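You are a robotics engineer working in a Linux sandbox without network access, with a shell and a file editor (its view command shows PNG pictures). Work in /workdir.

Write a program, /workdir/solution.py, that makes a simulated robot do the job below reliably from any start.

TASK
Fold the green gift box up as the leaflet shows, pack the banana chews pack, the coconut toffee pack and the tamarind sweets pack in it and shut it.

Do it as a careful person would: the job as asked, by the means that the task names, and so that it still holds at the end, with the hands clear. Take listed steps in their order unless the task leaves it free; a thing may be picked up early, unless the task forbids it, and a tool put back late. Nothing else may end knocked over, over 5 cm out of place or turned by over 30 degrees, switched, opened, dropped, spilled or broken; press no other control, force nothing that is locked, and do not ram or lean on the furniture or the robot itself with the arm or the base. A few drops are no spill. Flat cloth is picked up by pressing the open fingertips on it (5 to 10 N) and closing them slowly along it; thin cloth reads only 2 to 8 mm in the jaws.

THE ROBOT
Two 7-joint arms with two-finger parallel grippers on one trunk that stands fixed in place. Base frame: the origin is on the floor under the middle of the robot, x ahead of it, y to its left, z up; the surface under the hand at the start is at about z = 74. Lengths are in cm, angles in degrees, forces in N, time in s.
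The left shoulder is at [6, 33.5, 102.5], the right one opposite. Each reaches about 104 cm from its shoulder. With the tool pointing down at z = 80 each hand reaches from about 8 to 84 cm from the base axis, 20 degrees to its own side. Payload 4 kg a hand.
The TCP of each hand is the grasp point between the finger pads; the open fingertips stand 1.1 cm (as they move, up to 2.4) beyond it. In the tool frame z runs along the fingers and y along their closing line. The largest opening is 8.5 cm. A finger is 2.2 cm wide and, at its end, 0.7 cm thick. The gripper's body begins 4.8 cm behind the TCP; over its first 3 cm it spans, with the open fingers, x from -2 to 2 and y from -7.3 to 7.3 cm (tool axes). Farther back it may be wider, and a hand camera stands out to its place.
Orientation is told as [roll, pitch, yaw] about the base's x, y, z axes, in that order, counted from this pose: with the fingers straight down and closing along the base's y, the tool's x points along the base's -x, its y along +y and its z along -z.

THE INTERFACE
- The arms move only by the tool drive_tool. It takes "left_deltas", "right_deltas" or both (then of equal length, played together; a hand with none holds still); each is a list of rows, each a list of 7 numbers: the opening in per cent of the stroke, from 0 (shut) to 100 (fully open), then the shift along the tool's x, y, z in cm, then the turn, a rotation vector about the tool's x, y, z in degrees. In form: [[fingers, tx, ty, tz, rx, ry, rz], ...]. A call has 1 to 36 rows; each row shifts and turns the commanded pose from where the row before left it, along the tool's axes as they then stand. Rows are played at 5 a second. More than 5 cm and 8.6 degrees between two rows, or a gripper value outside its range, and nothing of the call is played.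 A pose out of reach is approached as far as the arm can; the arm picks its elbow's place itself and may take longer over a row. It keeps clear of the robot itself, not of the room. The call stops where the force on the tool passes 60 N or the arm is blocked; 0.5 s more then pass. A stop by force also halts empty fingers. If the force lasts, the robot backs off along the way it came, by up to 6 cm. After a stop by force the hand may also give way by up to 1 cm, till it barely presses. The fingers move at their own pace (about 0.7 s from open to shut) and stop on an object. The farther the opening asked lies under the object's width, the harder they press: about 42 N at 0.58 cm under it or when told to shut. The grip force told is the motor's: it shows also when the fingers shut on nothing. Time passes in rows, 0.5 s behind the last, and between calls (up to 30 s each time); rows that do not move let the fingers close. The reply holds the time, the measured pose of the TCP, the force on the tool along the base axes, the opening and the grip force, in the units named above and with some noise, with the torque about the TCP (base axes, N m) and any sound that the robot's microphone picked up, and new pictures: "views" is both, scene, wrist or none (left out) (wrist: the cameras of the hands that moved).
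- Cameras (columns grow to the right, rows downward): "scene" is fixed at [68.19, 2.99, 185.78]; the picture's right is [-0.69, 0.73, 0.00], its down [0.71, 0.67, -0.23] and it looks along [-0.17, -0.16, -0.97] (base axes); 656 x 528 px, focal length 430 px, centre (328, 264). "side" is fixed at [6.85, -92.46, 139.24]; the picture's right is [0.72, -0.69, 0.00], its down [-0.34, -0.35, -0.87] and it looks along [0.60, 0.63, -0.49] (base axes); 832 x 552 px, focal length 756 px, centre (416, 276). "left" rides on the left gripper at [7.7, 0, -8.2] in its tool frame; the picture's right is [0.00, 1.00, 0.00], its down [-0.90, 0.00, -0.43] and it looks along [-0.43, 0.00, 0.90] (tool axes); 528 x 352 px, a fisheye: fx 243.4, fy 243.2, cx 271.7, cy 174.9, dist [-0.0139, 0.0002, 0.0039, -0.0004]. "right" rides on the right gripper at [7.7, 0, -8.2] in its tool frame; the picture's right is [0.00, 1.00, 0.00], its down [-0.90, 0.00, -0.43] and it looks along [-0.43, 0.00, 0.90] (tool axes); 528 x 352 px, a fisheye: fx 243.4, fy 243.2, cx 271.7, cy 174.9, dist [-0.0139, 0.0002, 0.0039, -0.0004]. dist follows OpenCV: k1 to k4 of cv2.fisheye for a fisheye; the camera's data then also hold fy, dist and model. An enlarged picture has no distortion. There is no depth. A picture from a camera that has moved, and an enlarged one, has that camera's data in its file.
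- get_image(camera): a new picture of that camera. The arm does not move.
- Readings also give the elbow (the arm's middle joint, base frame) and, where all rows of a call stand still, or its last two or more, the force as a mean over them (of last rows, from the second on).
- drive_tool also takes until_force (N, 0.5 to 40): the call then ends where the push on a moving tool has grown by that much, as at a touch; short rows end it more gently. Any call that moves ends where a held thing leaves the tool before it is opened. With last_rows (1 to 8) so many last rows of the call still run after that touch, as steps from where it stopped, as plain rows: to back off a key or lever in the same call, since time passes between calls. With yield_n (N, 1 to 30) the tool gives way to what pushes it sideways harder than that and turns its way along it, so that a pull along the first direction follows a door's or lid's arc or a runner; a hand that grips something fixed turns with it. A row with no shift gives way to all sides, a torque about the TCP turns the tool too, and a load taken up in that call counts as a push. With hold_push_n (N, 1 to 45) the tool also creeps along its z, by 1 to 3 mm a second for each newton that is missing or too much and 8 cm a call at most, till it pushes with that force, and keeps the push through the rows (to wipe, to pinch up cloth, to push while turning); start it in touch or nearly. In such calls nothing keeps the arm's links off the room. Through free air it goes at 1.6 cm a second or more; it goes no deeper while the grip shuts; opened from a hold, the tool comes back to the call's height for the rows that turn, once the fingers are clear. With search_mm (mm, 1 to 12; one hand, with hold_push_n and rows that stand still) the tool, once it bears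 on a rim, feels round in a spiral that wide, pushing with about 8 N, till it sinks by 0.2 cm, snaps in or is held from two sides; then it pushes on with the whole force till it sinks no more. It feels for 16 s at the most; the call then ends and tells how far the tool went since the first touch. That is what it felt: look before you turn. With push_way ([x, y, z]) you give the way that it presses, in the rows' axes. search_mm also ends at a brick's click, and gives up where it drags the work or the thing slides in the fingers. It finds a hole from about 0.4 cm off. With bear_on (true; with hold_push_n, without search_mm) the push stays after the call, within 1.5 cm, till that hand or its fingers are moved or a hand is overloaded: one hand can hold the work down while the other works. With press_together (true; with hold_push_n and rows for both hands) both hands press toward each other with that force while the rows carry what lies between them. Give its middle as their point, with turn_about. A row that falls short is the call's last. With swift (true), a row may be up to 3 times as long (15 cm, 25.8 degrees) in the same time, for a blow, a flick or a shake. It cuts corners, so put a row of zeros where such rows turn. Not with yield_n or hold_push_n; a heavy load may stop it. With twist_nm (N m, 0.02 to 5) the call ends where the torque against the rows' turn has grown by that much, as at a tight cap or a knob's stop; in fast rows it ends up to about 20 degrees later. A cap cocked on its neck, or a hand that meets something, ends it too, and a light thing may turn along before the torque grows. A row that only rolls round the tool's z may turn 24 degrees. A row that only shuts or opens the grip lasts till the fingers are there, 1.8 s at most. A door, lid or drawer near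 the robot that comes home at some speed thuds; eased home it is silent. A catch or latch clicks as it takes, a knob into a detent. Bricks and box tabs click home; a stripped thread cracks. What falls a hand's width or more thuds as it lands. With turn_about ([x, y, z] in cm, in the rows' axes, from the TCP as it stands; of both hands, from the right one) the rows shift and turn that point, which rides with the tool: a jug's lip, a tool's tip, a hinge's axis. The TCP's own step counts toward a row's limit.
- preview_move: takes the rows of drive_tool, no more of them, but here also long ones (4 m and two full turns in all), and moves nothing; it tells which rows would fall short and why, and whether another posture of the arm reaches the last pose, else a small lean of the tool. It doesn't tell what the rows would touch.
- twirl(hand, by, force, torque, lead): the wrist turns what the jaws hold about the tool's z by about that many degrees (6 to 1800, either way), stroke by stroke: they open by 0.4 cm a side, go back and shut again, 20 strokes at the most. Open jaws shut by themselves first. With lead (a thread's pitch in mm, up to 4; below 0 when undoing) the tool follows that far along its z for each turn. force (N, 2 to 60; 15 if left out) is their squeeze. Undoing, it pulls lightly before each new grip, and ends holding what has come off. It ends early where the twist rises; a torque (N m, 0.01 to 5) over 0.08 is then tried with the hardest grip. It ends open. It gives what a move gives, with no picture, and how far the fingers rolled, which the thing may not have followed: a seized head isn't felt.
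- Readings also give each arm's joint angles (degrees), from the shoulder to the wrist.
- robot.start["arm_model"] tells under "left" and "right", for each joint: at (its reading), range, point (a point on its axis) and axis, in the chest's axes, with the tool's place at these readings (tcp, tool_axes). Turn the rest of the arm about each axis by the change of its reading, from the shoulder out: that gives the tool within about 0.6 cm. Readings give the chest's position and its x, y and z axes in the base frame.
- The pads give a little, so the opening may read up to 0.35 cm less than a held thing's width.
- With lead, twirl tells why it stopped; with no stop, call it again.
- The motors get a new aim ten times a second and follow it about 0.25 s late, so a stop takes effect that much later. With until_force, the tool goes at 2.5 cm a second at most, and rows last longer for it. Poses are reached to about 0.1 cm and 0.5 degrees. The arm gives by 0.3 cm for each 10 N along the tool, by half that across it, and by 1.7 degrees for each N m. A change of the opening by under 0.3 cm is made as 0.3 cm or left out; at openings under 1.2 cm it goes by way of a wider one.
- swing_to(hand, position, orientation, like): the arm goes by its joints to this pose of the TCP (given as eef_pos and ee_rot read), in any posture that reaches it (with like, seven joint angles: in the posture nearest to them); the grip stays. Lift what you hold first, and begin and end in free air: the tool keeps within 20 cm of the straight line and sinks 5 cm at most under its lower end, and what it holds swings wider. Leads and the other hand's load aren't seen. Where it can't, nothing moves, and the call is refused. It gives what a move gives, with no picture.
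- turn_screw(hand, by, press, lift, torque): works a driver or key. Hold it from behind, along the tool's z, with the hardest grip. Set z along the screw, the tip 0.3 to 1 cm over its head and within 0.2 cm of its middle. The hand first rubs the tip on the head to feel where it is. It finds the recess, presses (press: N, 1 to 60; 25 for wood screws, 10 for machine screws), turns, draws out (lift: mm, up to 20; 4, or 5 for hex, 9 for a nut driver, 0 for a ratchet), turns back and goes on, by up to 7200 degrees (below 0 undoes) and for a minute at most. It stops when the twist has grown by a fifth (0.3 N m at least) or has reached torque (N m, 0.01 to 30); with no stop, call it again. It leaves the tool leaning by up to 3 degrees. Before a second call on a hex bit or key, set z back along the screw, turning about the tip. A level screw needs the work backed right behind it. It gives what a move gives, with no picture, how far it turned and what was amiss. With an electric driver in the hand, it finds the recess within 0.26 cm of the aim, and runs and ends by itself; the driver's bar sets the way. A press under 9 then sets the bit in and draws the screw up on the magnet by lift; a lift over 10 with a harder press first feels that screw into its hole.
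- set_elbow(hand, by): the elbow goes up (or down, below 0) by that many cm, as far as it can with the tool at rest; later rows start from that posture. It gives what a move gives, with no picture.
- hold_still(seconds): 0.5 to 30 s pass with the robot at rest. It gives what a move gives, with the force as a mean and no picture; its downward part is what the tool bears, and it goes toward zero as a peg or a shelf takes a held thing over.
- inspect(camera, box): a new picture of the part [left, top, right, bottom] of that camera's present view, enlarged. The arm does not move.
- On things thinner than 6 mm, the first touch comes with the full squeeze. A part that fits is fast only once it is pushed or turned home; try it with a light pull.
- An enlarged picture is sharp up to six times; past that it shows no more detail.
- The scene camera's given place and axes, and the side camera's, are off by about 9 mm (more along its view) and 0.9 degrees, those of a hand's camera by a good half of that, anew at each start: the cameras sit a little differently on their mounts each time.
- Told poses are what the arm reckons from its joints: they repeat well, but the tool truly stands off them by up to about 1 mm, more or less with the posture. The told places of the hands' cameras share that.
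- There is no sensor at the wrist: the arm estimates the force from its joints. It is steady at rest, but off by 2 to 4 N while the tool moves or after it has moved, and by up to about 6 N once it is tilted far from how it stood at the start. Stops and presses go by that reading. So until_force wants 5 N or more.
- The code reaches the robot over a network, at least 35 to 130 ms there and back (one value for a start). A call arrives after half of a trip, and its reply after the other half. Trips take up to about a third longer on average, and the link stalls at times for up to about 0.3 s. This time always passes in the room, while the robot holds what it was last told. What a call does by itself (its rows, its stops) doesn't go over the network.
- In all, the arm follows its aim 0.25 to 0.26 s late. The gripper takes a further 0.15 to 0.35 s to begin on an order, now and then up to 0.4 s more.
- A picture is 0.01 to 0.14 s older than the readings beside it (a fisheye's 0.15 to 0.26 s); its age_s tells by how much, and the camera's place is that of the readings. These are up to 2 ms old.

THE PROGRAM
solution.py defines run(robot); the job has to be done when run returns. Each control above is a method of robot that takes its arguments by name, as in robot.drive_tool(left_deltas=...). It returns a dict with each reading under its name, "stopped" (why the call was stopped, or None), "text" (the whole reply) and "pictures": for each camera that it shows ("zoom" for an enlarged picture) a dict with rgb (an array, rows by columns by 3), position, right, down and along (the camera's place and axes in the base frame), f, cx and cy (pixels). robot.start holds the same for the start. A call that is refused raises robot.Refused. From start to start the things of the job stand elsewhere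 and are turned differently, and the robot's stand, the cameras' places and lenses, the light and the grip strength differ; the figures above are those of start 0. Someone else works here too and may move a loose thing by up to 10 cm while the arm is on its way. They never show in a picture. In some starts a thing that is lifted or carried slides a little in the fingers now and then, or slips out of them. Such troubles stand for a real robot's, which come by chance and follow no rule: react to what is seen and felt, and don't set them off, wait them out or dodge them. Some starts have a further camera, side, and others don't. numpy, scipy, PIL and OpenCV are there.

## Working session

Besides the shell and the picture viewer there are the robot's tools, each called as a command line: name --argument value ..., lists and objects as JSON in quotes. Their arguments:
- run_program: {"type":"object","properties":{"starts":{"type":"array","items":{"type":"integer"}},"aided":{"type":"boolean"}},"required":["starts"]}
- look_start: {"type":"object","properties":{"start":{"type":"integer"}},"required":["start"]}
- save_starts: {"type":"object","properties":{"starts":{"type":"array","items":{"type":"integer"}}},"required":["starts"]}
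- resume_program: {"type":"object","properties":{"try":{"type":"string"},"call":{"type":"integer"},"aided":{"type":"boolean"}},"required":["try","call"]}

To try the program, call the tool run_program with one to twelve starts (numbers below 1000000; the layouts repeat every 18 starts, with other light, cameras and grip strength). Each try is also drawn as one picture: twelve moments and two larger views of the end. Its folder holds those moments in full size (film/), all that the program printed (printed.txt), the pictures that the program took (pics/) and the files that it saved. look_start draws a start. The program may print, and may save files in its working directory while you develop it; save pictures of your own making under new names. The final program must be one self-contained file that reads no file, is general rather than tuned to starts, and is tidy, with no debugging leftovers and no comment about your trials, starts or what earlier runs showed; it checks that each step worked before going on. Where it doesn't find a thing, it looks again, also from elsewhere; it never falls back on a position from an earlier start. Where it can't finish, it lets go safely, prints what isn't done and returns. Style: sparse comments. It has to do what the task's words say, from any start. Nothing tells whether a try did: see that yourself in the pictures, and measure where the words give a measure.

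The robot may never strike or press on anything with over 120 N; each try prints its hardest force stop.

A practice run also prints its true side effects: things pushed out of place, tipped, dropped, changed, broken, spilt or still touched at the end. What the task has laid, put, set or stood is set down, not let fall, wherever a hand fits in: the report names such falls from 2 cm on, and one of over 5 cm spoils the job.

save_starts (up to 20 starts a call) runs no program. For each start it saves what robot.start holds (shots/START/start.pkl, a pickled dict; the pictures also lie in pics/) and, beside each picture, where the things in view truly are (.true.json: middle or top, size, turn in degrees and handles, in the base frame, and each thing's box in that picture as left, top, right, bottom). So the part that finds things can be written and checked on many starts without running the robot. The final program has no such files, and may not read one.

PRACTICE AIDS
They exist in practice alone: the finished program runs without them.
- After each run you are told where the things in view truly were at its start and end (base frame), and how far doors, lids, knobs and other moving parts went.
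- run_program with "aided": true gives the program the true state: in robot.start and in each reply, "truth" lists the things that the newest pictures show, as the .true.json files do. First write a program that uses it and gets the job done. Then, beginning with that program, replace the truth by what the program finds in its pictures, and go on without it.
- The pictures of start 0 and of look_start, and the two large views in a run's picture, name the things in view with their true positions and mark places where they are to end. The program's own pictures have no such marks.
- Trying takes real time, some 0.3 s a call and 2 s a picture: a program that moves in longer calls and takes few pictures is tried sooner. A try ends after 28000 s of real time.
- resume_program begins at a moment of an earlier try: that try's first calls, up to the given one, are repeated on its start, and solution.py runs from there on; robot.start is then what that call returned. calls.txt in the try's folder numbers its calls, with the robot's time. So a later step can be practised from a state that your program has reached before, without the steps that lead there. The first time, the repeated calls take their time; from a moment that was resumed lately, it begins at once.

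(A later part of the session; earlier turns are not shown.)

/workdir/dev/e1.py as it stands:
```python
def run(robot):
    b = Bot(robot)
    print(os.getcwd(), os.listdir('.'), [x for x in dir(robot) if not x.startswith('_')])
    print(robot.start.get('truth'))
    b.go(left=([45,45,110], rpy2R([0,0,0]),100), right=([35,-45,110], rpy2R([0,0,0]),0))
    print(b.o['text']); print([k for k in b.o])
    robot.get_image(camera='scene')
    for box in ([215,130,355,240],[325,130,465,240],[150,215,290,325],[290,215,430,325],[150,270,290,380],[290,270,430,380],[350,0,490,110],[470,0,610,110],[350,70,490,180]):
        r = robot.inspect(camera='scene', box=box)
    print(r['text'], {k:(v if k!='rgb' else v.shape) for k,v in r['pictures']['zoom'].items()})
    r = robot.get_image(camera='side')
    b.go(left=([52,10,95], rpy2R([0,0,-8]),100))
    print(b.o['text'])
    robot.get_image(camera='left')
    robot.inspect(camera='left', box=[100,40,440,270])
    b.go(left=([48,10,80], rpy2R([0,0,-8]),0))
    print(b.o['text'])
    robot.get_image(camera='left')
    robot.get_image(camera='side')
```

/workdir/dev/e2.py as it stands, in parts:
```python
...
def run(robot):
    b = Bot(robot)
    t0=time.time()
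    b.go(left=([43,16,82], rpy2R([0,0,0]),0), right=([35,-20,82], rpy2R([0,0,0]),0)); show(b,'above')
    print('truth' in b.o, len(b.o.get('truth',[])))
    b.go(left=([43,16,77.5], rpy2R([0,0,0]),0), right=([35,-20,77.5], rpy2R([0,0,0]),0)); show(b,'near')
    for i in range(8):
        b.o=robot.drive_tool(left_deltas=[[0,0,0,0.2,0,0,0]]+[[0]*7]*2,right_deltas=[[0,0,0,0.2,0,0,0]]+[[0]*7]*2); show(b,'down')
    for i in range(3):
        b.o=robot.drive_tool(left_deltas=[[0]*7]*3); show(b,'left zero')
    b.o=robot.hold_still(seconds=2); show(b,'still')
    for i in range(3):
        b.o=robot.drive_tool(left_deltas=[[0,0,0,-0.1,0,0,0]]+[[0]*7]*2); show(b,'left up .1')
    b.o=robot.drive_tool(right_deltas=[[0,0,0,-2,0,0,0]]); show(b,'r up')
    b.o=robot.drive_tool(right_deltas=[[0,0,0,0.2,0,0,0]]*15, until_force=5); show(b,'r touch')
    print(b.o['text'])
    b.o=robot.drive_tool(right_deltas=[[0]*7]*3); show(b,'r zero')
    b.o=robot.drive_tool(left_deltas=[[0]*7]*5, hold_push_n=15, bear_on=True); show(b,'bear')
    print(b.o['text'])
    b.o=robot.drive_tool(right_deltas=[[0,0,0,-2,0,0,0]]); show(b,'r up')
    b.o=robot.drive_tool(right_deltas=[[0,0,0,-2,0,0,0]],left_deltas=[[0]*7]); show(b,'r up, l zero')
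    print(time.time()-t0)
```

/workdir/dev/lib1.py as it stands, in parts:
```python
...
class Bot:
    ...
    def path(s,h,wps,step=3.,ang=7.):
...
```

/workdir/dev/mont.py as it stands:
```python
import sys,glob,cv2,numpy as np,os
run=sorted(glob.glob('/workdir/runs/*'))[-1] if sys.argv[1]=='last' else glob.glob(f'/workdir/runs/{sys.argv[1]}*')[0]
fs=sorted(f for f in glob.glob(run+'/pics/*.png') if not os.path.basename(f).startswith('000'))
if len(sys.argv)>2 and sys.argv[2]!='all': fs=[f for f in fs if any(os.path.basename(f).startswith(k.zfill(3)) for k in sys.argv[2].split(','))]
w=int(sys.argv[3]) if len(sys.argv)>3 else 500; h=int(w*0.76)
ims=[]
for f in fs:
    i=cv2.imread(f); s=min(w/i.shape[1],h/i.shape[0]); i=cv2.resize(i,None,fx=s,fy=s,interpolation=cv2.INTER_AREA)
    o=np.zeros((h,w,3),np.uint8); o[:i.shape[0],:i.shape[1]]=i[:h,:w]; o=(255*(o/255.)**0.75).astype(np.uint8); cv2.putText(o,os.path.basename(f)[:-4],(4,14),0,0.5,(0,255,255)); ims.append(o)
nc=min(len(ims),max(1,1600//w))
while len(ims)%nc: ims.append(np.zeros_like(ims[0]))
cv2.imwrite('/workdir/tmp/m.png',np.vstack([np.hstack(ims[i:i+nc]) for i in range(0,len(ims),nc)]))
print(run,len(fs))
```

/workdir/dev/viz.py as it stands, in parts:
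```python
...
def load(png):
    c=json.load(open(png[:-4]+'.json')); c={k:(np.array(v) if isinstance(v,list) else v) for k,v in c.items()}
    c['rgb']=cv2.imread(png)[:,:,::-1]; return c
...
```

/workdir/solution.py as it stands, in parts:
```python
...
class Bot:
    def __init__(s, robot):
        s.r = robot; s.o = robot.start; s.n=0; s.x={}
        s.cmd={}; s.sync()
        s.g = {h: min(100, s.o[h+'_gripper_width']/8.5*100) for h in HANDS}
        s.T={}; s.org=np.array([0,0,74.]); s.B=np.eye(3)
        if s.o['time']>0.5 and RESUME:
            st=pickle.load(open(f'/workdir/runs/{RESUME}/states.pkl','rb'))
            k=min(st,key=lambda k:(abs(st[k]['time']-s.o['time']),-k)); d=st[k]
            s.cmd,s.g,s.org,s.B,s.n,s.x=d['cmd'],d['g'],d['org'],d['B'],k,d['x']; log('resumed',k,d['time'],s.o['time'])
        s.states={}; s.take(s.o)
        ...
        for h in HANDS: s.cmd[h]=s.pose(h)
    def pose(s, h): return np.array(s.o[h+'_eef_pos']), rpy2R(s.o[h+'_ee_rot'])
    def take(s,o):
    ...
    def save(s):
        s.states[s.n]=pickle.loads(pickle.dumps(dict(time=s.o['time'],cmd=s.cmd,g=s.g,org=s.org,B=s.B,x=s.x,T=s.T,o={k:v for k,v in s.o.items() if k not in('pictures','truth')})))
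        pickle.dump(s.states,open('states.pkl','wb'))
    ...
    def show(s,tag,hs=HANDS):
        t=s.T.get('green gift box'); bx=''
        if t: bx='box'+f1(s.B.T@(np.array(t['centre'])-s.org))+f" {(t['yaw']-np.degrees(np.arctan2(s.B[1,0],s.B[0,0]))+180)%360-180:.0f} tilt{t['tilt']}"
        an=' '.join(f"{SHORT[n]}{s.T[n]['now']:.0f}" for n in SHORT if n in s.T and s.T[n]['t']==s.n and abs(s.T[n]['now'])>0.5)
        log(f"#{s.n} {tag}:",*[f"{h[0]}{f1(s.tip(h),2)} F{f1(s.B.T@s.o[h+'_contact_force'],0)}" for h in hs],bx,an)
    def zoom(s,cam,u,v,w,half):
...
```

View /workdir/tmp/g.png

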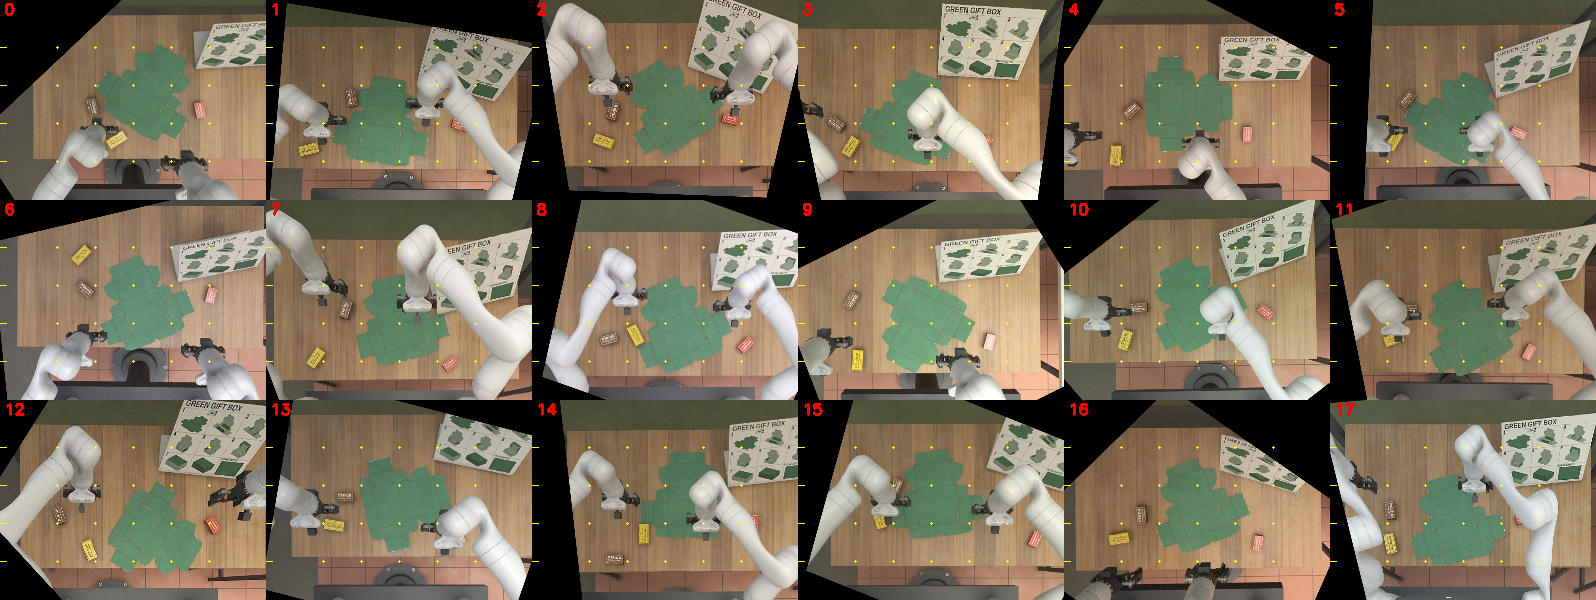

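```bash
cd /workdir; cat > dev/kin.py <<'E'
# offline arm kinematics, hand model and a mock robot (dev only)
import numpy as np, pickle
from scipy.spatial.transform import Rotation as Rot
from scipy.spatial import cKDTree
S=pickle.load(open('/workdir/shots/16/start.pkl','rb'))
CH=np.array(S['chest position'])
class Arm:
    def __init__(s,h):
        m=S['arm_model'][h]; s.h=h; s.at=np.array(m['at']); s.rng=np.array(m['range']); s.pt=np.array(m['point'])+CH; s.ax=np.array(m['axis'])
        s.tcp=np.array(m['tcp'])+CH; s.R=np.array(m['tool_axes']).T
    def fk(s,q):
        R=np.eye(3); t=np.zeros(3); P=[];A=[]
        for i in range(7):
            P.append(R@s.pt[i]+t); A.append(R@s.ax[i])
            Q=Rot.from_rotvec(s.ax[i]*np.radians(q[i]-s.at[i])).as_matrix()
            t=t+R@(s.pt[i]-Q@s.pt[i]); R=R@Q
        return R@s.tcp+t,R@s.R,np.array(P),np.array(A)
    def ik(s,q,p,R,it=25):
        q=q.copy()
        for k in range(it):
            x,Q,P,A=s.fk(q); e=np.r_[(p-x),30*Rot.from_matrix(R@Q.T).as_rotvec()]
            if k>2 and np.linalg.norm(e)<0.01: break
            J=np.vstack([np.cross(A,x-P).T,30*A.T])
            mid=s.rng.mean(1); half=(s.rng[:,1]-s.rng[:,0])/2; z=(q-mid)/half
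            w=1/(1+60*np.maximum(0,abs(z)-0.85)**2*100)
            Jw=J*w; dq=w*(J.T@np.linalg.solve(Jw@J.T+np.eye(6)*1.0,e))
            if k<2:
                N=np.eye(7)-np.linalg.pinv(J)@J; dq+=N@(-0.06*z**7+0.0005*np.r_[np.cross(A[:3],P[3]-P[:3])[:,2],0,0,0,0])
            q=np.clip(q+np.degrees(dq*min(1,0.3/(abs(dq).max()+1e-9))),s.rng[:,0],s.rng[:,1])
        x,Q,P,A=s.fk(q)
        return q,np.linalg.norm(p-x),np.degrees(Rot.from_matrix(R@Q.T).magnitude())
def tipz(gap): return 1.1-4.4+np.sqrt(5.75**2-(gap/2-0.57)**2)
def boxpts(x0,x1,y0,y1,z0,z1,st=0.6):
    g=[np.linspace(a,b,max(2,int(abs(b-a)/st)+1)) for a,b in((x0,x1),(y0,y1),(z0,z1))]
    P=np.stack(np.meshgrid(*g,indexing='ij'),-1); m=np.ones(P.shape[:3],bool); m[1:-1,1:-1,1:-1]=False
    return P[m]
def link(a,b,r,hx):
    a=np.array(a);b=np.array(b); n=int(np.linalg.norm(b-a)/0.5)+2; out=[]
    for t in np.linspace(0,1,n):
        c=a+(b-a)*t
        for an in np.arange(0,360,45):
            for x in np.linspace(-hx,hx,5): out.append([x,c[0]+r*np.cos(np.radians(an)),c[1]+r*np.sin(np.radians(an))])
    return np.array(out)
def cyl(r,z0,z1):
    return np.array([[r*np.cos(a),r*np.sin(a),z] for z in np.arange(z0,z1,0.8) for a in np.linspace(0,6.283,30,endpoint=False)])
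_H={}
def hand(g):
    k=int(round(g/5))
    if k in _H: return _H[k]
    gap=k*5*0.085; h=gap/2; t=tipz(gap); al=np.arcsin((h-0.57)/5.75); q=np.radians(40.06)-al
    cj=(3.06+3.15*np.cos(q)+0.41*np.sin(q),5.49+3.15*np.sin(q)-0.41*np.cos(q)-13.84); fj=(h+2.55,t-5.1)
    f={'pad':boxpts(-1.1,1.1,h,h+0.65,t-3.75,t-0.05,0.35),
       'follower':np.vstack([link((h+0.95,t-1.6),(h+1.0,t-3.6),0.35,0.75),link((h+1.0,t-3.9),fj,0.5,1.35)]),
       'link':np.vstack([link(fj,cj,0.6,1.1),link(cj,(3.06,-8.35),0.7,1.35),link((h+0.75,t-4.45),(1.32,-7.75),0.6,1.95)])}
    f={n:np.vstack([P,P*[1,-1,1]]) for n,P in f.items()}
    f['palm']=boxpts(-3,3,-3.7,3.7,-10.2,-6.5); f['cyl']=np.vstack([cyl(3.75,-24,-10.2),cyl(4.7,-35,-24)])
    f['block']=boxpts(-5.7,-3,-1.5,1.5,-11.8,-8.2); f['cam']=boxpts(5,9.5,-2,2,-11.6,-8.0); f['vision']=boxpts(3.7,8,-4.5,4.5,-16,-14)
    P=np.vstack(list(f.values())); L=np.concatenate([[n]*len(v) for n,v in f.items()]); _H[k]=(P,L); return _H[k]
def world(p,R,g): P,L=hand(g); return p+P@R.T,L
def hh(a,b):
    A,La=world(*a); B,Lb=world(*b); d,i=cKDTree(A).query(B,distance_upper_bound=8); k=d.argmin()
    return (d[k],La[i[k]],Lb[k]) if d[k]<8 else (8,'','')
def panels(an):
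    """name -> (origin, e1, e2, outline) in the box frame; an: dict of short names"""
    def r(ax,a): return Rot.from_rotvec(np.array(ax,float)*np.radians(a)).as_matrix()
    g=lambda k:an.get(k,0); out={}
    def add(n,par,piv,ax,poly):
        R,t=out[par][:2] if par else (np.eye(3),np.array([0,0,0.15])); Q=r(ax,g(n)); piv=np.array([*piv,0.])
        out[n]=(R@Q,t+R@(piv-Q@piv),np.array(poly,float))
    add('base',None,(0,0),(1,0,0),[(-10.83,-6.65),(10.83,-6.65),(10.83,6.65),(-10.83,6.65)])
    add('FW','base',(0,-6.65),(-1,0,0),[(-10.5,-6.65),(10.5,-6.65),(10.5,-13.15),(-10.5,-13.15)])
    add('BW','base',(0,6.65),(1,0,0),[(-10.5,6.65),(10.5,6.65),(10.5,13.15),(-10.5,13.15)])
    add('LID','BW',(0,13.15),(1,0,0),[(-9.7,13.15),(9.7,13.15),(9.7,26.1),(-9.7,26.1)])
    add('TK','LID',(0,26.1),(1,0,0),[(-9.2,26.1),(9.2,26.1),(9.2,30.5),(7.7,32),(-7.7,32),(-9.2,30.5)])
    for s,c in((1,'R'),(-1,'L')):
        m=lambda P:[(s*u,v) for u,v in P]; ax=(0,-s,0)
        for t,e,w in((-1,'FE','FW'),(1,'BE','BW')): add(c+e,w,(s*10.5,0),ax,m([(10.5,t*6.85),(16.7,t*6.85),(16.7,t*11.55),(14.2,t*12.85),(10.5,t*12.85)]))
        add(c+'O','base',(s*10.83,0),ax,m([(10.83,-6.8),(17.34,-6.8),(17.34,6.8),(10.83,6.8)]))
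        add(c+'T',c+'O',(s*17.34,0),ax,m([(17.34,-6.8),(18,-6.8),(18,6.8),(17.34,6.8)]))
        add(c+'I',c+'T',(s*18,0),ax,m([(18,-6.35),(24.5,-6.05),(24.5,6.05),(18,6.35)]))
        add(c+'W','LID',(s*9.7,0),ax,m([(9.7,13.3),(12,14.2),(14,16.6),(15.2,18.8),(15.2,23.2),(9.7,25.4)]))
    return out
def panelpts(an,st=0.3):
    import cv2; out={}
    for n,(R,t,poly) in panels(an).items():
        a,b=poly.min(0),poly.max(0); U=np.stack(np.meshgrid(np.arange(a[0],b[0],st),np.arange(a[1],b[1],st)),-1).reshape(-1,2)
        e=np.roll(poly,-1,0)-poly; c=e[:,0]*(U[:,None,1]-poly[:,1])-e[:,1]*(U[:,None,0]-poly[:,0]); U=U[(c>=-1e-6).all(1)|(c<=1e-6).all(1)]
        out[n]=np.c_[U,np.zeros(len(U))]@R.T+t
    return out
def clear(pose,an,lim=1.0,skip=('pad',)):
    """pose in the box frame; nearest non-pad hand part to each panel"""
    P,L=world(*pose); m=~np.isin(L,skip); P,L=P[m],L[m]; T=cKDTree(P); s=''
    for n,Q in panelpts(an).items():
        d,i=T.query(Q,distance_upper_bound=lim+.15); k=d.argmin()
        if d[k]<lim+.15: s+=f' {n}~{L[i[k]]}:{d[k]-.15:.1f}'
    k=P[:,2].argmin()
    if P[k,2]<lim: s+=f' table~{L[k]}:{P[k,2]:.1f}'
    return s
E
cat > tmp/t1.py <<'E'
import sys; sys.path.insert(0,'dev')
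from kin import *
def Rof(up,cam):
    z=-np.array(up,float); z/=np.linalg.norm(z); x=np.array(cam,float); x-=z*(x@z); x/=np.linalg.norm(x); return np.stack([x,np.cross(z,x),z],1)
B=Rot.from_euler('z',-90,degrees=True).as_matrix()
def follow(h,c,poses):
    a=Arm(h); q=a.at.copy(); p,R,_,_=a.fk(q); org=np.array([*c,74.])
    for tag,t,Rb in poses:
        Q=B@Rb; x=org+B@np.array(t)-Q[:,2]*2.4; rv=Rot.from_matrix(R.T@Q).as_rotvec(); n=12
        for i in range(1,n+1): q,e,er=a.ik(q,p+(x-p)*i/n,R@Rot.from_rotvec(rv*i/n).as_matrix())
        p,R=x,Q; print(h[0],tag,np.round(q).astype(int),f'{e:.1f} {er:.1f}')
s=lambda a:np.sin(np.radians(a)); c=lambda a:np.cos(np.radians(a))
for cx in (45,50):
  P=[('def',(-15,10,12),Rof((0,0,1),(0,-1,0))),('in',(-15,20,5),Rof((0,0,1),(1,0,0))),('wing',(-15,21,0),Rof((0,0,1),(0,1,0))),('lean',(-13,19,2),Rof((-s(50),0,c(50)),(0,1,0)))]
  for th in (30,60,90,120,140): P.append((f'th{th}',(-11,6.65+12*c(th),12*s(th)),Rof((-1,0,0.1),(0,c(th),s(th)))))
  follow('left',(cx,2),P)
E
python3 tmp/t1.py
```

```text
l def [  2  40 -26  85  19  60 147] 0.0 0.0
l in [14 53 -2 66  2 61 74] 0.0 0.0
l wing [ 23  59  18  66 -18  58  -4] 0.0 0.0
l lean [-15  65 -14  75 -45  59  38] 0.0 0.0
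l th30 [-28  84 -31  69 -50  73  80] 0.0 0.0
l th60 [-34  78 -35  83 -48  68 113] 0.0 0.0
l th90 [-41  76 -41  96 -45  59 146] 0.0 0.0
l th120 [-57  92 -61 106 -13  41 156] 0.0 0.0
l th140 [-64 106 -69 110  15  39 154] 0.0 0.0
l def [  3  45 -26  74  20  65 149] 0.0 0.0
l in [13 60 -4 50  3 69 74] 0.0 0.0
l wing [ 19  65  14  49 -14  67  -7] 0.0 0.0
l lean [-14  70 -15  60 -40  64  30] 0.0 0.0
l th30 [-25  89 -33  54 -46  78  72] 0.0 0.0
l th60 [-31  81 -37  71 -45  71 105] 0.0 0.0
l th90 [-38  78 -42  86 -43  63 139] 0.0 0.0
l th120 [-51  90 -60  97 -18  47 156] 0.0 0.0
l th140 [-59 105 -72 101  12  43 155] 0.0 0.0
```

```bash
cd /workdir; cat > dev/core.py <<'E'
import cv2
import numpy as np
from scipy.spatial.transform import Rotation as Rot

HANDS = ('left', 'right')
HAND = {-1: 'left', 1: 'right'}
DOWN = np.diag([-1., 1., -1.])
U, V, W = np.eye(3)
STROKE = 8.5
CARD = 0.3


def sind(a):
    return np.sin(np.radians(a))


def cosd(a):
    return np.cos(np.radians(a))


def vec(*a):
    return np.array(a, float)


def unit(a):
    return np.asarray(a, float) / np.linalg.norm(a)


def turn(axis, deg):
    return Rot.from_rotvec(unit(axis) * np.radians(deg)).as_matrix()


def wrap(a, period=360):
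    return (a + period / 2) % period - period / 2


def tilt(deg, toward):
    """The upright, tipped toward a level direction."""
    return W * cosd(deg) + unit(toward) * sind(deg)


def aim(up, cam):
    """Tool axes with the wrist in direction `up` and the camera on side `cam`."""
    z = -unit(up)
    x = unit(cam - z * (cam @ z))
    return np.stack([x, np.cross(z, x), z], 1)


def reach(gap):
    """How far the fingertips stand beyond the TCP at this opening."""
    return np.sqrt(5.75 ** 2 - (gap / 2 - 0.57) ** 2) - 3.3


class Pose:
    """A place for the fingertips' middle (or the tool point `ref` beside it), with an opening and a pace."""

    def __init__(self, at, axes, gap=0.0, step=3.0, ref=(0, 0, 0)):
        self.axes, self.gap, self.step = axes, gap, step
        self.tcp = vec(*at) - axes @ (vec(*ref) + W * reach(gap))


class Arms:
    """Plays poses given in the box's frame: u to the right, v toward the lid, w up from the table."""

    def __init__(self, robot):
        self.robot = robot
        self.state = robot.start
        self.origin, self.axes = vec(0, 0, 74), np.eye(3)
        self.gap = {h: min(STROKE, self.state[h + '_gripper_width']) for h in HANDS}
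        self.cmd = {h: self.measured(h) for h in HANDS}

    def call(self, name, **args):
        reply = getattr(self.robot, name)(**args)
        if 'left_eef_pos' in reply:
            self.state = reply
        return reply

    def measured(self, hand):
        axes = Rot.from_euler('xyz', self.state[hand + '_ee_rot'], degrees=True).as_matrix() @ DOWN
        return vec(*self.state[hand + '_eef_pos']), axes

    def set_frame(self, x, y, yaw):
        self.origin, self.axes = vec(x, y, self.origin[2]), turn(W, yaw)

    def tip(self, hand):
        p, axes = self.measured(hand)
        return self.axes.T @ (p + axes[:, 2] * reach(min(STROKE, self.state[hand + '_gripper_width'])) - self.origin)

    def force(self, hand):
        return self.axes.T @ vec(*self.state[hand + '_contact_force'])

    def here(self, hand, shift=(0, 0, 0), gap=None, step=3.0):
        """The commanded pose, shifted."""
        p, axes = self.cmd[hand]
        pose = Pose((0, 0, 0), self.axes.T @ axes, self.gap[hand] if gap is None else gap, step)
        pose.tcp = self.axes.T @ (p - self.origin) + shift
        return pose

    def rows(self, hand, poses):
        p, axes = self.cmd[hand]
        gap, out = self.gap[hand], []
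        for pose in poses:
            q, to = self.origin + self.axes @ pose.tcp, self.axes @ pose.axes
            spin = Rot.from_matrix(axes.T @ to).as_rotvec()
            n = int(np.ceil(max(np.linalg.norm(q - p) / pose.step, np.degrees(np.linalg.norm(spin)) / 8, 1) - 1e-6))
            for t in np.arange(1, n + 1) / n:
                out.append((p + (q - p) * t, axes @ Rot.from_rotvec(spin * t).as_matrix(), gap + (pose.gap - gap) * t))
            p, axes, gap = q, to, pose.gap
        return out

    def move(self, plans, **args):
        """Plays a list of poses for each hand; tells whether it ran to its end."""
        tracks = {h: self.rows(h, poses) for h, poses in plans.items()}
        length = max(map(len, tracks.values()))
        for track in tracks.values():
            track += track[-1:] * (length - len(track))
        for first in range(0, length, 36):
            deltas = {}
            for hand, track in tracks.items():
                p, axes = self.cmd[hand]
                deltas[hand + '_deltas'] = rows = []
                for q, to, gap in track[first:first + 36]:
                    spin = Rot.from_matrix(axes.T @ to).as_rotvec(degrees=True)
                    rows.append([float(x) for x in (np.clip(gap / STROKE * 100, 0, 100), *axes.T @ (q - p), *spin)])
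                    p, axes, self.gap[hand] = q, to, gap
                self.cmd[hand] = p, axes
            reply = self.call('drive_tool', **deltas, **args)
            short = [h for h in HANDS if reply['stopped'] or h + ' hand out of reach' in reply['text']]
            for hand in short:
                self.cmd[hand] = self.measured(hand)
            if short:
                return False
        return True

    def go(self, hand, *poses, **args):
        return self.move({hand: poses}, **args)

    def wait(self, seconds):
        self.call('hold_still', seconds=seconds)

    def swing(self, hand, position, axes, like):
        angles = Rot.from_matrix(axes @ DOWN).as_euler('xyz', degrees=True)
        self.call('swing_to', hand=hand, position=[float(x) for x in position],
                  orientation=[float(x) for x in angles], like=list(like))
        self.cmd = {h: self.measured(h) for h in HANDS}
E
cat > dev/dbg.py <<'E'


# ---------------------------------------------------------------- dev only
import pickle, os, sys
LOG = open('log.txt', 'w')
RESUME = None
def log(*a):
    print(*a, file=LOG); LOG.flush()
def f1(v, n=1): return '[' + ' '.join(f'{x:.{n}f}' for x in v) + ']'
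SHORT = {'front wall': 'FW', 'back wall': 'BW', 'lid': 'LID', 'tuck flap': 'TK'}
for s_, S_ in (('left', 'L'), ('right', 'R')):
    for n_, N_ in (('front ear', 'FE'), ('back ear', 'BE'), ('outer wall', 'O'), ('wall top', 'T'), ('inner wall', 'I'), ('lid wing', 'W')): SHORT[s_ + ' ' + n_] = S_ + N_
class Dev(Arms):
    def __init__(s, robot):
        Arms.__init__(s, robot); s.n = 0; s.T = {}; s.x = {}; s.states = {}; s.last = {}
        if s.state['time'] > 0.5 and RESUME:
            st = pickle.load(open(f'/workdir/runs/{RESUME}/states.pkl', 'rb'))
            k = min(st, key=lambda k: (abs(st[k]['time'] - s.state['time']), -k)); d = st[k]
            s.cmd, s.gap, s.origin, s.axes, s.n, s.x, s.T = d['cmd'], d['gap'], d['origin'], d['axes'], k, d['x'], d['T']
            s.states = {j: v for j, v in st.items() if j <= k}
            log('resumed', k, d['time'], s.state['time'])
        else:
            for cam, c in robot.start.get('pictures', {}).items():
                if cam in ('scene', 'side'): s.x[cam] = {k: v for k, v in c.items() if k != 'rgb'}
        s.take(s.state)
    def take(s, o):
        for t in o.get('truth', []): t['t'] = s.n; s.T[t['name'].replace('green gift box ', '')] = t
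    def save(s):
        s.states[s.n] = pickle.loads(pickle.dumps(dict(time=s.state['time'], cmd=s.cmd, gap=s.gap, origin=s.origin, axes=s.axes, x=s.x, T=s.T, o={k: v for k, v in s.state.items() if k not in ('pictures', 'truth', 'arm_model')})))
        pickle.dump(s.states, open('states.pkl', 'wb'))
    def call(s, name, **kw):
        s.save()
        o = Arms.call(s, name, **kw); s.n += 1; s.take(o)
        for l in o['text'].split('\n'):
            if any(k in l for k in ('sound', 'heard', 'click', 'short', 'stopped', 'reach')): log(f'   #{s.n}>>', l[:170])
        return o
    def refit(s):
        if 'green gift box' not in s.T: return
        t = s.T['green gift box']; c = np.array(t['centre']); a = t['yaw']; num = den = 0
        for n, (pu, pv) in {'left outer wall': (-10.83, 0), 'right outer wall': (10.83, 0), 'front wall': (0, -6.65), 'back wall': (0, 6.65)}.items():
            if n in s.T and s.T[n]['t'] == t['t']:
                d = np.array(s.T[n]['pivot']) - c; e = wrap(np.degrees(np.arctan2(d[1], d[0]) - np.arctan2(pv, pu)) - a)
                num += e * (pu * pu + pv * pv); den += pu * pu + pv * pv
        s.set_frame(c[0], c[1], a + num / (den + 150))
    def angle(s, short, default=0):
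        return next((s.T[n]['now'] for n in SHORT if SHORT[n] == short and n in s.T), default)
    def show(s, tag, hs=HANDS, j=False):
        s.save()
        if hasattr(s.robot, 'report'): return s.robot.report(s, tag)
        t = s.T.get('green gift box'); bx = ''
        if t: bx = 'box' + f1(s.axes.T @ (np.array(t['centre']) - s.origin)) + f" {wrap(t['yaw'] - np.degrees(np.arctan2(s.axes[1, 0], s.axes[0, 0]))):.0f}" + (f" tilt{t['tilt']}" if t['tilt'] else '')
        an = ' '.join(f"{SHORT[n]}{s.T[n]['now']:.0f}" for n in SHORT if n in s.T and s.T[n]['t'] == s.n and abs(s.T[n]['now']) > 0.5)
        log(f"#{s.n} {tag}:", *[f"{h[0]}{f1(s.tip(h))} F{f1(s.force(h), 0)}" + (f" g{s.state[h + '_gripper_width']:.1f}" if s.state[h + '_gripper_width'] > 0.1 else '') + (f1(s.state[h + '_joint angles'], 0) if j else '') for h in ([hs] if isinstance(hs, str) else hs)], bx, an)
    def zoom(s, cam, u, v, w, half):
        if cam not in s.x: return
        c = s.x[cam]; d = s.origin + s.axes @ vec(u, v, w) - c['position']; z = d @ c['along']
        x = c['cx'] + c['f'] * (d @ c['right']) / z; y = c['cy'] + c['f'] * (d @ c['down']) / z; r = c['f'] * half / z
        o = s.call('inspect', camera=cam, box=[int(max(0, x - r * 1.3)), int(max(0, y - r)), int(min(2 * c['cx'], x + r * 1.3)), int(min(2 * c['cy'], y + r))]); s.save(); return o
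E
cat > dev/mock.py <<'E'
# python3 dev/mock.py [x y yaw]: dry run of solution.py; prints hand-hand / table clearance and IK trouble per show()
import sys,os; sys.path.insert(0,'/workdir/dev'); os.chdir('/workdir/tmp')
from kin import *
D=np.diag([-1.,1,-1]); H=('left','right')
class Mock:
    class Refused(Exception): pass
    def __init__(s):
        s.arm={h:Arm(h) for h in H}; s.q={h:np.array([1,34,-35,80,20,72,142.]) for h in H}; s.g={h:0 for h in H}; s.t=0
        s.p={h:s.arm[h].fk(s.q[h])[:2] for h in H}; s.start=s.read(); s.reset()
    def reset(s): s.hh=(8,'',''); s.tb=(9,''); s.ik={h:0 for h in H}; s.lim={h:(0,0,0) for h in H}
    def read(s):
        o={'stopped':None,'text':'','time':s.t,'pictures':{}}
        for h in H:
            o[h+'_eef_pos']=s.p[h][0]; o[h+'_ee_rot']=Rot.from_matrix(s.p[h][1]@D).as_euler('xyz',degrees=True); o[h+'_gripper_width']=s.g[h]*.085
            o[h+'_contact_force']=[0,0,0]; o[h+'_joint angles']=s.q[h]; o[h+'_grip_force']=0
        return o
    def drive_tool(s,**k):
        n=len(k.get('left_deltas') or k['right_deltas']); s.t+=n*.2+.5
        for i in range(n):
            for h in H:
                if h+'_deltas' not in k: continue
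                r=k[h+'_deltas'][i]; p,R=s.p[h]; assert np.linalg.norm(r[1:4])<=5 and np.linalg.norm(r[4:])<=8.6
                s.p[h]=(p+R@r[1:4],R@Rot.from_rotvec(r[4:],degrees=True).as_matrix()); s.g[h]=r[0]
                s.q[h],e,er=s.arm[h].ik(s.q[h],*s.p[h]); s.ik[h]=max(s.ik[h],e+er/3)
                z=abs(s.q[h]-s.arm[h].rng.mean(1))/np.diff(s.arm[h].rng)[:,0]*2; j=z.argmax(); s.lim[h]=max(s.lim[h],(z[j],j+1,s.q[h][j]))
                P,L=world(*s.p[h],s.g[h]); m=~np.isin(L,('pad','follower')); j=P[m,2].argmin(); s.tb=min(s.tb,(P[m,2][j]-74,h[0]+L[m][j]))
            s.hh=min(s.hh,hh((*s.p['left'],s.g['left']),(*s.p['right'],s.g['right'])))
        return s.read()
    def swing_to(s,hand,position,orientation,like):
        R=Rot.from_euler('xyz',orientation,degrees=True).as_matrix()@D; s.p[hand]=(np.array(position),R); s.q[hand]=s.arm[hand].ik(np.array(like,float),*s.p[hand],200)[0]; return s.read()
    def hold_still(s,seconds): s.t+=seconds; return s.read()
    def __getattr__(s,n):
        if n in('inspect','get_image','set_elbow'): return lambda **k:s.read()
        raise AttributeError(n)
    def report(s,b,tag):
        t=f'{s.t:4.0f}s {tag}:'
        if s.hh[0]<3: t+=f' hands {s.hh[0]:.1f} {s.hh[1]}/{s.hh[2]}'
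        if s.tb[0]<1.2: t+=f' table {s.tb[0]:.1f} {s.tb[1]}'
        for h in H:
            if s.ik[h]>0.3: t+=f' {h} IK {s.ik[h]:.1f}'
            if s.lim[h][0]>0.9: t+=f' {h} j{s.lim[h][1]}={s.lim[h][2]:.0f}'
            if 'an' in b.x: c=clear((b.axes.T@(s.p[h][0]-b.origin),b.axes.T@s.p[h][1],s.g[h]),b.x['an']); t+=f' | {h[0]}{c}' if c else ''
        print(t); s.reset()
ns={}; exec(open('/workdir/solution.py').read(),ns); ns['RESUME']=None; ns['MOCK']=True; ns['run'](Mock())
E
cat > dev/mk <<'E'
#!/bin/bash
cd /workdir; cat dev/core.py dev/dbg.py "${@/#/dev/}" > solution.py; python3 -m py_compile solution.py
E
cat > dev/lg <<'E'
#!/bin/bash
cat $(ls -d /workdir/runs/*|tail -1)/log.txt
E
chmod +x dev/mk dev/lg
cat > dev/ops.py <<'E'


MOCK = False
HOME = (1, 34, -35, 80, 20, 72, 142)
CANON = (47, 2, -90)


def home(b):
    for s, h in HAND.items():
        b.swing(h, (42, -s * 24, 98), DOWN, HOME)


def drag(b, x, y, yaw):
    """two shut fingers slide the flat blank to the pose"""
    now = np.degrees(np.arctan2(b.axes[1, 0], b.axes[0, 0])); da = wrap(yaw - now)
    R = b.axes.T @ DOWN
    d = turn(W, -da / 2) @ b.axes.T @ vec(0, -1, 0)
    P = {h: vec(0, 1.5, 0) + s * 12.5 * d for s, h in HAND.items()}
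    b.move({h: [Pose(P[h] + 6 * W, R), Pose(P[h] + W, R, step=2), Pose(P[h] - 0.4 * W, R, step=0.5)] for h in HANDS})
    shift = b.axes.T @ (vec(x, y, 74) - b.origin)
    n = int(max(abs(da) / 3, np.linalg.norm(shift), 1))
    b.move({h: [Pose(shift * t + turn(W, da * t) @ P[h] - 0.4 * W, turn(W, da * t) @ R) for t in np.arange(1, n + 1) / n] for h in HANDS})
    b.show('dragged')
    b.move({h: [b.here(h, (0, 0, 1.5), step=0.7), b.here(h, (0, 0, 10))] for h in HANDS})
    b.set_frame(x, y, yaw)


def press(b, h, at, R, gap, depth=1.6):
    low = 1.1 * abs(R[2, 0]) * 0.7
    at = vec(*at) + W * (low + CARD)
    b.go(h, Pose(at - R[:, 2] * 8, R, gap), Pose(at + W * 0.8, R, gap), Pose(at - W * depth, R, gap, 0.5))


def pry(hinge, out, length, cam, top, lean=40, preload=0.6):
    """finger poses that lift a flap's edge by friction, get under it and fold it up to `top` degrees"""
    hinge = vec(*hinge, CARD / 2)
    face = aim(W, cam).T @ -out
    ref = face * vec(1.1, 0.65, 0) - W * 0.35

    def pose(a, r, lift, lam, step):
        along, normal = out * cosd(a) + W * sind(a), W * cosd(a) - out * sind(a)
        return Pose(hinge + along * r + normal * lift, turn(np.cross(W, out), lam) @ aim(W, cam), 0, step, ref)
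    near = [pose(0, length + 1, 6, 0, 3), pose(0, length + 1, 0.8, 0, 1.5), pose(0, length + 1, 0.1, 0, 0.35), pose(0, length - preload, 0.1, 0, 0.35)]
    lift = [pose(a, length - preload * np.interp(a, (15, 45), (1, 0.2)), np.interp(a, (0, 20, 45), (0.1, 0.1, -0.15)), np.interp(a, (5, 40), (0, lean)), 0.6) for a in range(4, 45, 4)]
    fold = [pose(a, np.interp(a, (44, 65), (length - 0.15, length - 1.4)), -0.15, np.interp(a, (60, 100), (lean, 15)), 1) for a in np.arange(50, top + 1, 5)]
    return near, lift, fold
E
cat > dev/a1.py <<'E'


def run(robot):
    b = Dev(robot); b.refit()
    home(b)
    if MOCK: b.set_frame(52.9, -4, -69)
    b.zoom('scene', 0, 8, 0, 22); b.refit(); b.show('home', j=True)
    drag(b, *CANON); b.show('canon'); b.refit()
    s = -1; F, H = HAND[s], HAND[-s]
    b.zoom('scene', -6, 16, 0, 12); b.refit()
    b.go(F, Pose((s * 17, 20, 10), aim(W, -s * U)), Pose((s * 17, 20, 10), aim(W, V)))
    press(b, H, (-s * 3, 21, 0), aim(W, -V), 8.5); b.show('hold', j=True)
    near, lift, fold = pry((s * 9.7, 21), s * U, 5.5, V, 105)
    b.go(F, *near); b.show('in', F)
    b.go(F, *lift[:4]); b.show('lift', F)
    b.go(F, *lift[4:]); b.show('lift', F)
    b.go(F, *fold[:4]); b.show('fold', F)
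    b.go(F, *fold[4:]); b.show('fold', F); b.wait(4)
    b.go(F, *fold[::-2], b.here(F, (s * 8, 0, 1))); b.show('off', F)
    b.go(H, b.here(H, (0, 0, 2), step=0.7), b.here(H, (0, 0, 10)))
    b.refit()
    press(b, H, (s * 3, -3.5, 0), aim(tilt(35, -V), -V), 8.5, 1.9); b.show('hold', j=True)
    phi = b.angle('LW', 60)

    def wing(th, phi, lid, depth, gap, step=1.5, v=19):
        Rb = turn(U, th); Rl = Rb @ turn(U, lid)
        o = vec(0, 6.65, 0.15) + Rb @ V * 6.5 + Rl @ vec(s * 9.7, v - 13.15, 0)
        out = Rl @ (s * U * cosd(phi) + W * sind(phi))
        return Pose(o + out * depth, aim(out, Rl @ V), gap, step)
    b.go(F, wing(0, phi, 0, 8, 3, 3), wing(0, phi, 0, 2.6, 3, 1), wing(0, phi, 0, 2.6, 1.5), wing(0, phi, 0, 1.8, 1.5)); b.show('round wing', F)
    b.go(F, wing(0, phi, 0, 1.8, 0)); b.wait(0.5); b.show('pinch', F)
    for seg in (range(5, 31, 5), range(35, 61, 5), range(65, 91, 5), range(95, 121, 5), range(125, 141, 5)):
        b.go(F, *[wing(t, np.interp(t, (5, 60), (phi, 10)), np.interp(t, (100, 140), (0, -20)), 1.8, 0) for t in seg]); b.show(f'th{seg[-1]}', j=seg[-1] > 100)
    b.zoom('side', 0, 5, 8, 22); b.wait(4)
    b.go(F, *[wing(t, 10, np.interp(t, (85, 140), (-5, -20)), 1.8, 0) for t in range(135, 84, -5)]); b.show('back')
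    b.go(F, b.here(F, gap=5)); b.wait(0.5); b.show('let go')
E
dev/mk ops.py a1.py && python3 dev/mock.py
```

```text
   0s home:
   5s dragged:
   7s canon:
  16s hold:
  20s in:
  21s lift:
  23s lift:
  24s fold:
  26s fold:
  33s off:
  39s hold: table 0.9 rcam
  42s round wing:
  43s pinch:
  45s th30:
  46s th60:
  48s th90:
  50s th120:
  51s th140:
  58s back:
  59s let go:<string>:73: UserWarning: Gimbal lock detected. Setting third angle to zero since it is not possible to uniquely determine all angles.
```

run_program --starts '[16]' --aided true

```text
start 16: the program crashed; ended at 4 s after 3 calls; force stops 0; side effects: none; picture: runs/016_start16/film.png
truly, at the start (base frame, cm): green gift box middle [52.9, -4.0, 74.1], turned -69.0 degrees; banana chews pack middle [44.2, 39.0, 75.1], turned -81.0 degrees; green gift box inside top [53.2, -3.9, 74.3], turned -69.0 degrees; coconut toffee pack middle [56.3, 27.6, 75.1], turned 3.0 degrees; tamarind sweets pack middle [40.9, -32.8, 75.1], turned -10.0 degrees; green gift box left inner wall middle [45.3, 15.8, 74.1], turned to 0.0 degrees (shut 90.0, open 0.0); green gift box left wall top middle [46.6, 12.5, 74.1], turned to 0.0 degrees (shut 90.0, open 0.0); green gift box front wall middle [43.6, -7.5, 74.1], turned to 0.0 degrees (shut 90.0, open 0.0); green gift box right front ear middle [48.6, -20.1, 74.1], turned to -0.0 degrees (shut 90.0, open 0.0); green gift box left outer wall middle [47.8, 9.2, 74.1], turned to 0.0 degrees (shut 90.0, open 0.0); green gift box left front ear middle [38.9, 5.1, 74.1], turned to -0.0 degrees (shut 90.0, open 0.0); green gift box right outer wall middle [57.9, -17.2, 74.1], turned to 0.0 degrees (shut 90.0, open 0.0); green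 gift box left back ear middle [57.2, 12.1, 74.1], turned to 0.0 degrees (shut 90.0, open 0.0); green gift box right wall top middle [59.2, -20.5, 74.1], turned to 0.0 degrees (shut 90.0, open 0.0); green gift box right inner wall middle [60.4, -23.8, 74.1], turned to 0.0 degrees (shut 90.0, open 0.0); green gift box back wall middle [62.1, -0.5, 74.1], turned to -0.0 degrees (shut 90.0, open 0.0)
truly, at the end (base frame, cm): green gift box middle [52.9, -4.0, 74.1], turned -69.0 degrees; banana chews pack middle [44.2, 39.0, 75.1], turned -81.0 degrees; green gift box inside top [53.2, -3.9, 74.3], turned -69.0 degrees; coconut toffee pack middle [56.3, 27.6, 75.1], turned 3.0 degrees; tamarind sweets pack middle [40.9, -32.8, 75.1], turned -10.0 degrees; green gift box right front ear middle [48.6, -20.1, 74.1], turned to -0.0 degrees (shut 90.0, open 0.0); green gift box left inner wall middle [45.3, 15.8, 74.1], turned to 0.0 degrees (shut 90.0, open 0.0); green gift box left wall top middle [46.6, 12.5, 74.1], turned to 0.0 degrees (shut 90.0, open 0.0); green gift box left outer wall middle [47.8, 9.2, 74.1], turned to 0.0 degrees (shut 90.0, open 0.0); green gift box front wall middle [43.6, -7.5, 74.1], turned to 0.0 degrees (shut 90.0, open 0.0); green gift box right outer wall middle [57.9, -17.2, 74.1], turned to 0.0 degrees (shut 90.0, open 0.0); green gift box right wall top middle [59.2, -20.5, 74.1], turned to 0.0 degrees (shut 90.0, open 0.0); green gift box right inner wall middle [60.4, -23.8, 74.1], turned to 0.0 degrees (shut 90.0, open 0.0); green gift box left front ear middle [38.9, 5.1, 74.1], turned to -0.0 degrees (shut 90.0, open 0.0); green gift box left back ear middle [57.2, 12.1, 74.1], turned to 0.0 degrees (shut 90.0, open 0.0); green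 gift box left lid wing middle [67.0, 14.4, 74.1], turned to 0.0 degrees (shut 90.0, open 0.0)
truly, parts that move: green gift box left inner wall turns from 90 (shut) to 0 (open) degrees: 0 at the start, 0 to 0 on the way, 0 at the end; green gift box left wall top turns from 90 (shut) to 0 (open) degrees: 0 at the start, 0 to 0 on the way, 0 at the end; green gift box front wall turns from 90 (shut) to 0 (open) degrees: 0 at the start, 0 to 0 on the way, 0 at the end; green gift box right front ear turns from 90 (shut) to 0 (open) degrees: -0 at the start, -0 to -0 on the way, -0 at the end; green gift box left outer wall turns from 90 (shut) to 0 (open) degrees: 0 at the start, 0 to 0 on the way, 0 at the end; green gift box left front ear turns from 90 (shut) to 0 (open) degrees: -0 at the start, -0 to -0 on the way, -0 at the end; green gift box right outer wall turns from 90 (shut) to 0 (open) degrees: 0 at the start, 0 to 0 on the way, 0 at the end; green gift box left back ear turns from 90 (shut) to 0 (open) degrees: 0 at the start, 0 to 0 on the way, 0 at the end
Traceback (most recent call last):
  File "solution.py", line 256, in run
    b.zoom('scene', 0, 8, 0, 22); b.refit(); b.show('home', j=True)
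                                             ~~~~~~^^^^^^^^^^^^^^^^
  File "solution.py", line 194, in show
    if hasattr(s.robot, 'report'): return s.robot.report(s, tag)
                                          ~~~~~~~~~~~~~~^^^^^^^^
TypeError: Robot.__getattr__.<locals>.call() takes 0 positional arguments but 2 were given
```

```bash
cd /workdir; dev/lg; python3 dev/mont.py last
```

```text
/workdir/runs/016_start16 1
```

```bash
cd /workdir; sed -i "s/if hasattr(s.robot, 'report')/if MOCK/" dev/dbg.py; dev/mk ops.py a1.py
```

```text
(no output)
```

run_program --starts '[16]' --aided true

```text
start 16: the program ran to its end; ended at 71 s after 31 calls; force stops 0; side effects: gift box is still touched; picture: runs/017_start16/film.png
truly, at the start (base frame, cm): green gift box middle [52.9, -4.0, 74.1], turned -69.0 degrees; banana chews pack middle [44.2, 39.0, 75.1], turned -81.0 degrees; green gift box inside top [53.2, -3.9, 74.3], turned -69.0 degrees; coconut toffee pack middle [56.3, 27.6, 75.1], turned 3.0 degrees; tamarind sweets pack middle [40.9, -32.8, 75.1], turned -10.0 degrees; green gift box left inner wall middle [45.3, 15.8, 74.1], turned to 0.0 degrees (shut 90.0, open 0.0); green gift box left wall top middle [46.6, 12.5, 74.1], turned to 0.0 degrees (shut 90.0, open 0.0); green gift box front wall middle [43.6, -7.5, 74.1], turned to 0.0 degrees (shut 90.0, open 0.0); green gift box right front ear middle [48.6, -20.1, 74.1], turned to -0.0 degrees (shut 90.0, open 0.0); green gift box left outer wall middle [47.8, 9.2, 74.1], turned to 0.0 degrees (shut 90.0, open 0.0); green gift box left front ear middle [38.9, 5.1, 74.1], turned to -0.0 degrees (shut 90.0, open 0.0); green gift box right outer wall middle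 [57.9, -17.2, 74.1], turned to 0.0 degrees (shut 90.0, open 0.0); green gift box left back ear middle [57.2, 12.1, 74.1], turned to 0.0 degrees (shut 90.0, open 0.0); green gift box right wall top middle [59.2, -20.5, 74.1], turned to 0.0 degrees (shut 90.0, open 0.0); green gift box right inner wall middle [60.4, -23.8, 74.1], turned to 0.0 degrees (shut 90.0, open 0.0); green gift box back wall middle [62.1, -0.5, 74.1], turned to -0.0 degrees (shut 90.0, open 0.0)
truly, at the end (base frame, cm): green gift box middle [49.3, 0.0, 74.1], turned -82.0 degrees; banana chews pack middle [44.2, 39.0, 75.1], turned -81.0 degrees; green gift box inside top [49.7, 0.1, 74.3], turned -82.0 degrees; coconut toffee pack middle [56.4, 27.5, 75.1], turned 4.0 degrees; tamarind sweets pack middle [40.9, -32.8, 75.1], turned -10.0 degrees; green gift box left lid wing middle [57.2, 13.1, 87.0], turned to 26.2 degrees (shut 90.0, open 0.0); green gift box front wall middle [39.6, -1.4, 74.2], turned to 0.1 degrees (shut 90.0, open 0.0); green gift box left back ear middle [55.0, 14.4, 77.1], turned to -0.7 degrees (shut 90.0, open 0.0); green gift box left outer wall middle [47.3, 14.0, 74.2], turned to 0.0 degrees (shut 90.0, open 0.0); green gift box left front ear middle [37.8, 12.0, 74.2], turned to 0.0 degrees (shut 90.0, open 0.0); green gift box back wall middle [56.9, 1.1, 77.3], turned to 72.4 degrees (shut 90.0, open 0.0); green gift box lid middle [59.9, 1.5, 86.5], turned to -1.0 degrees (shut 90.0, open 0.0); green gift box left wall top middle [46.8, 17.5, 74.2], turned to 0.4 degrees (shut 90.0, open 0.0); green gift box left inner wall middle [46.3, 21.0, 74.2], turned to 0.0 degrees (shut 90.0, open 0.0); green gift box right front ear middle [41.6, -14.7, 74.2],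 turned to 0.1 degrees (shut 90.0, open 0.0); green gift box tuck flap middle [62.8, 1.9, 95.4], turned to 0.4 degrees (shut 90.0, open 0.0)
truly, parts that move: green gift box left inner wall turns from 90 (shut) to 0 (open) degrees: 0 at the start, 0 to 0 on the way, 0 at the end; green gift box left wall top turns from 90 (shut) to 0 (open) degrees: 0 at the start, 0 to 0.5 on the way, 0.4 at the end; green gift box front wall turns from 90 (shut) to 0 (open) degrees: 0 at the start, 0 to 0.1 on the way, 0.1 at the end; green gift box right front ear turns from 90 (shut) to 0 (open) degrees: -0 at the start, -0 to 0.1 on the way, 0.1 at the end; green gift box left outer wall turns from 90 (shut) to 0 (open) degrees: 0 at the start, 0 to 0 on the way, 0 at the end; green gift box left front ear turns from 90 (shut) to 0 (open) degrees: -0 at the start, -0 to -0 on the way, 0 at the end; green gift box right outer wall turns from 90 (shut) to 0 (open) degrees: 0 at the start, 0 to 0 on the way, 0 at the end; green gift box left back ear turns from 90 (shut) to 0 (open) degrees: 0 at the start, -0.7 to 0.2 on the way, -0.7 at the end
```

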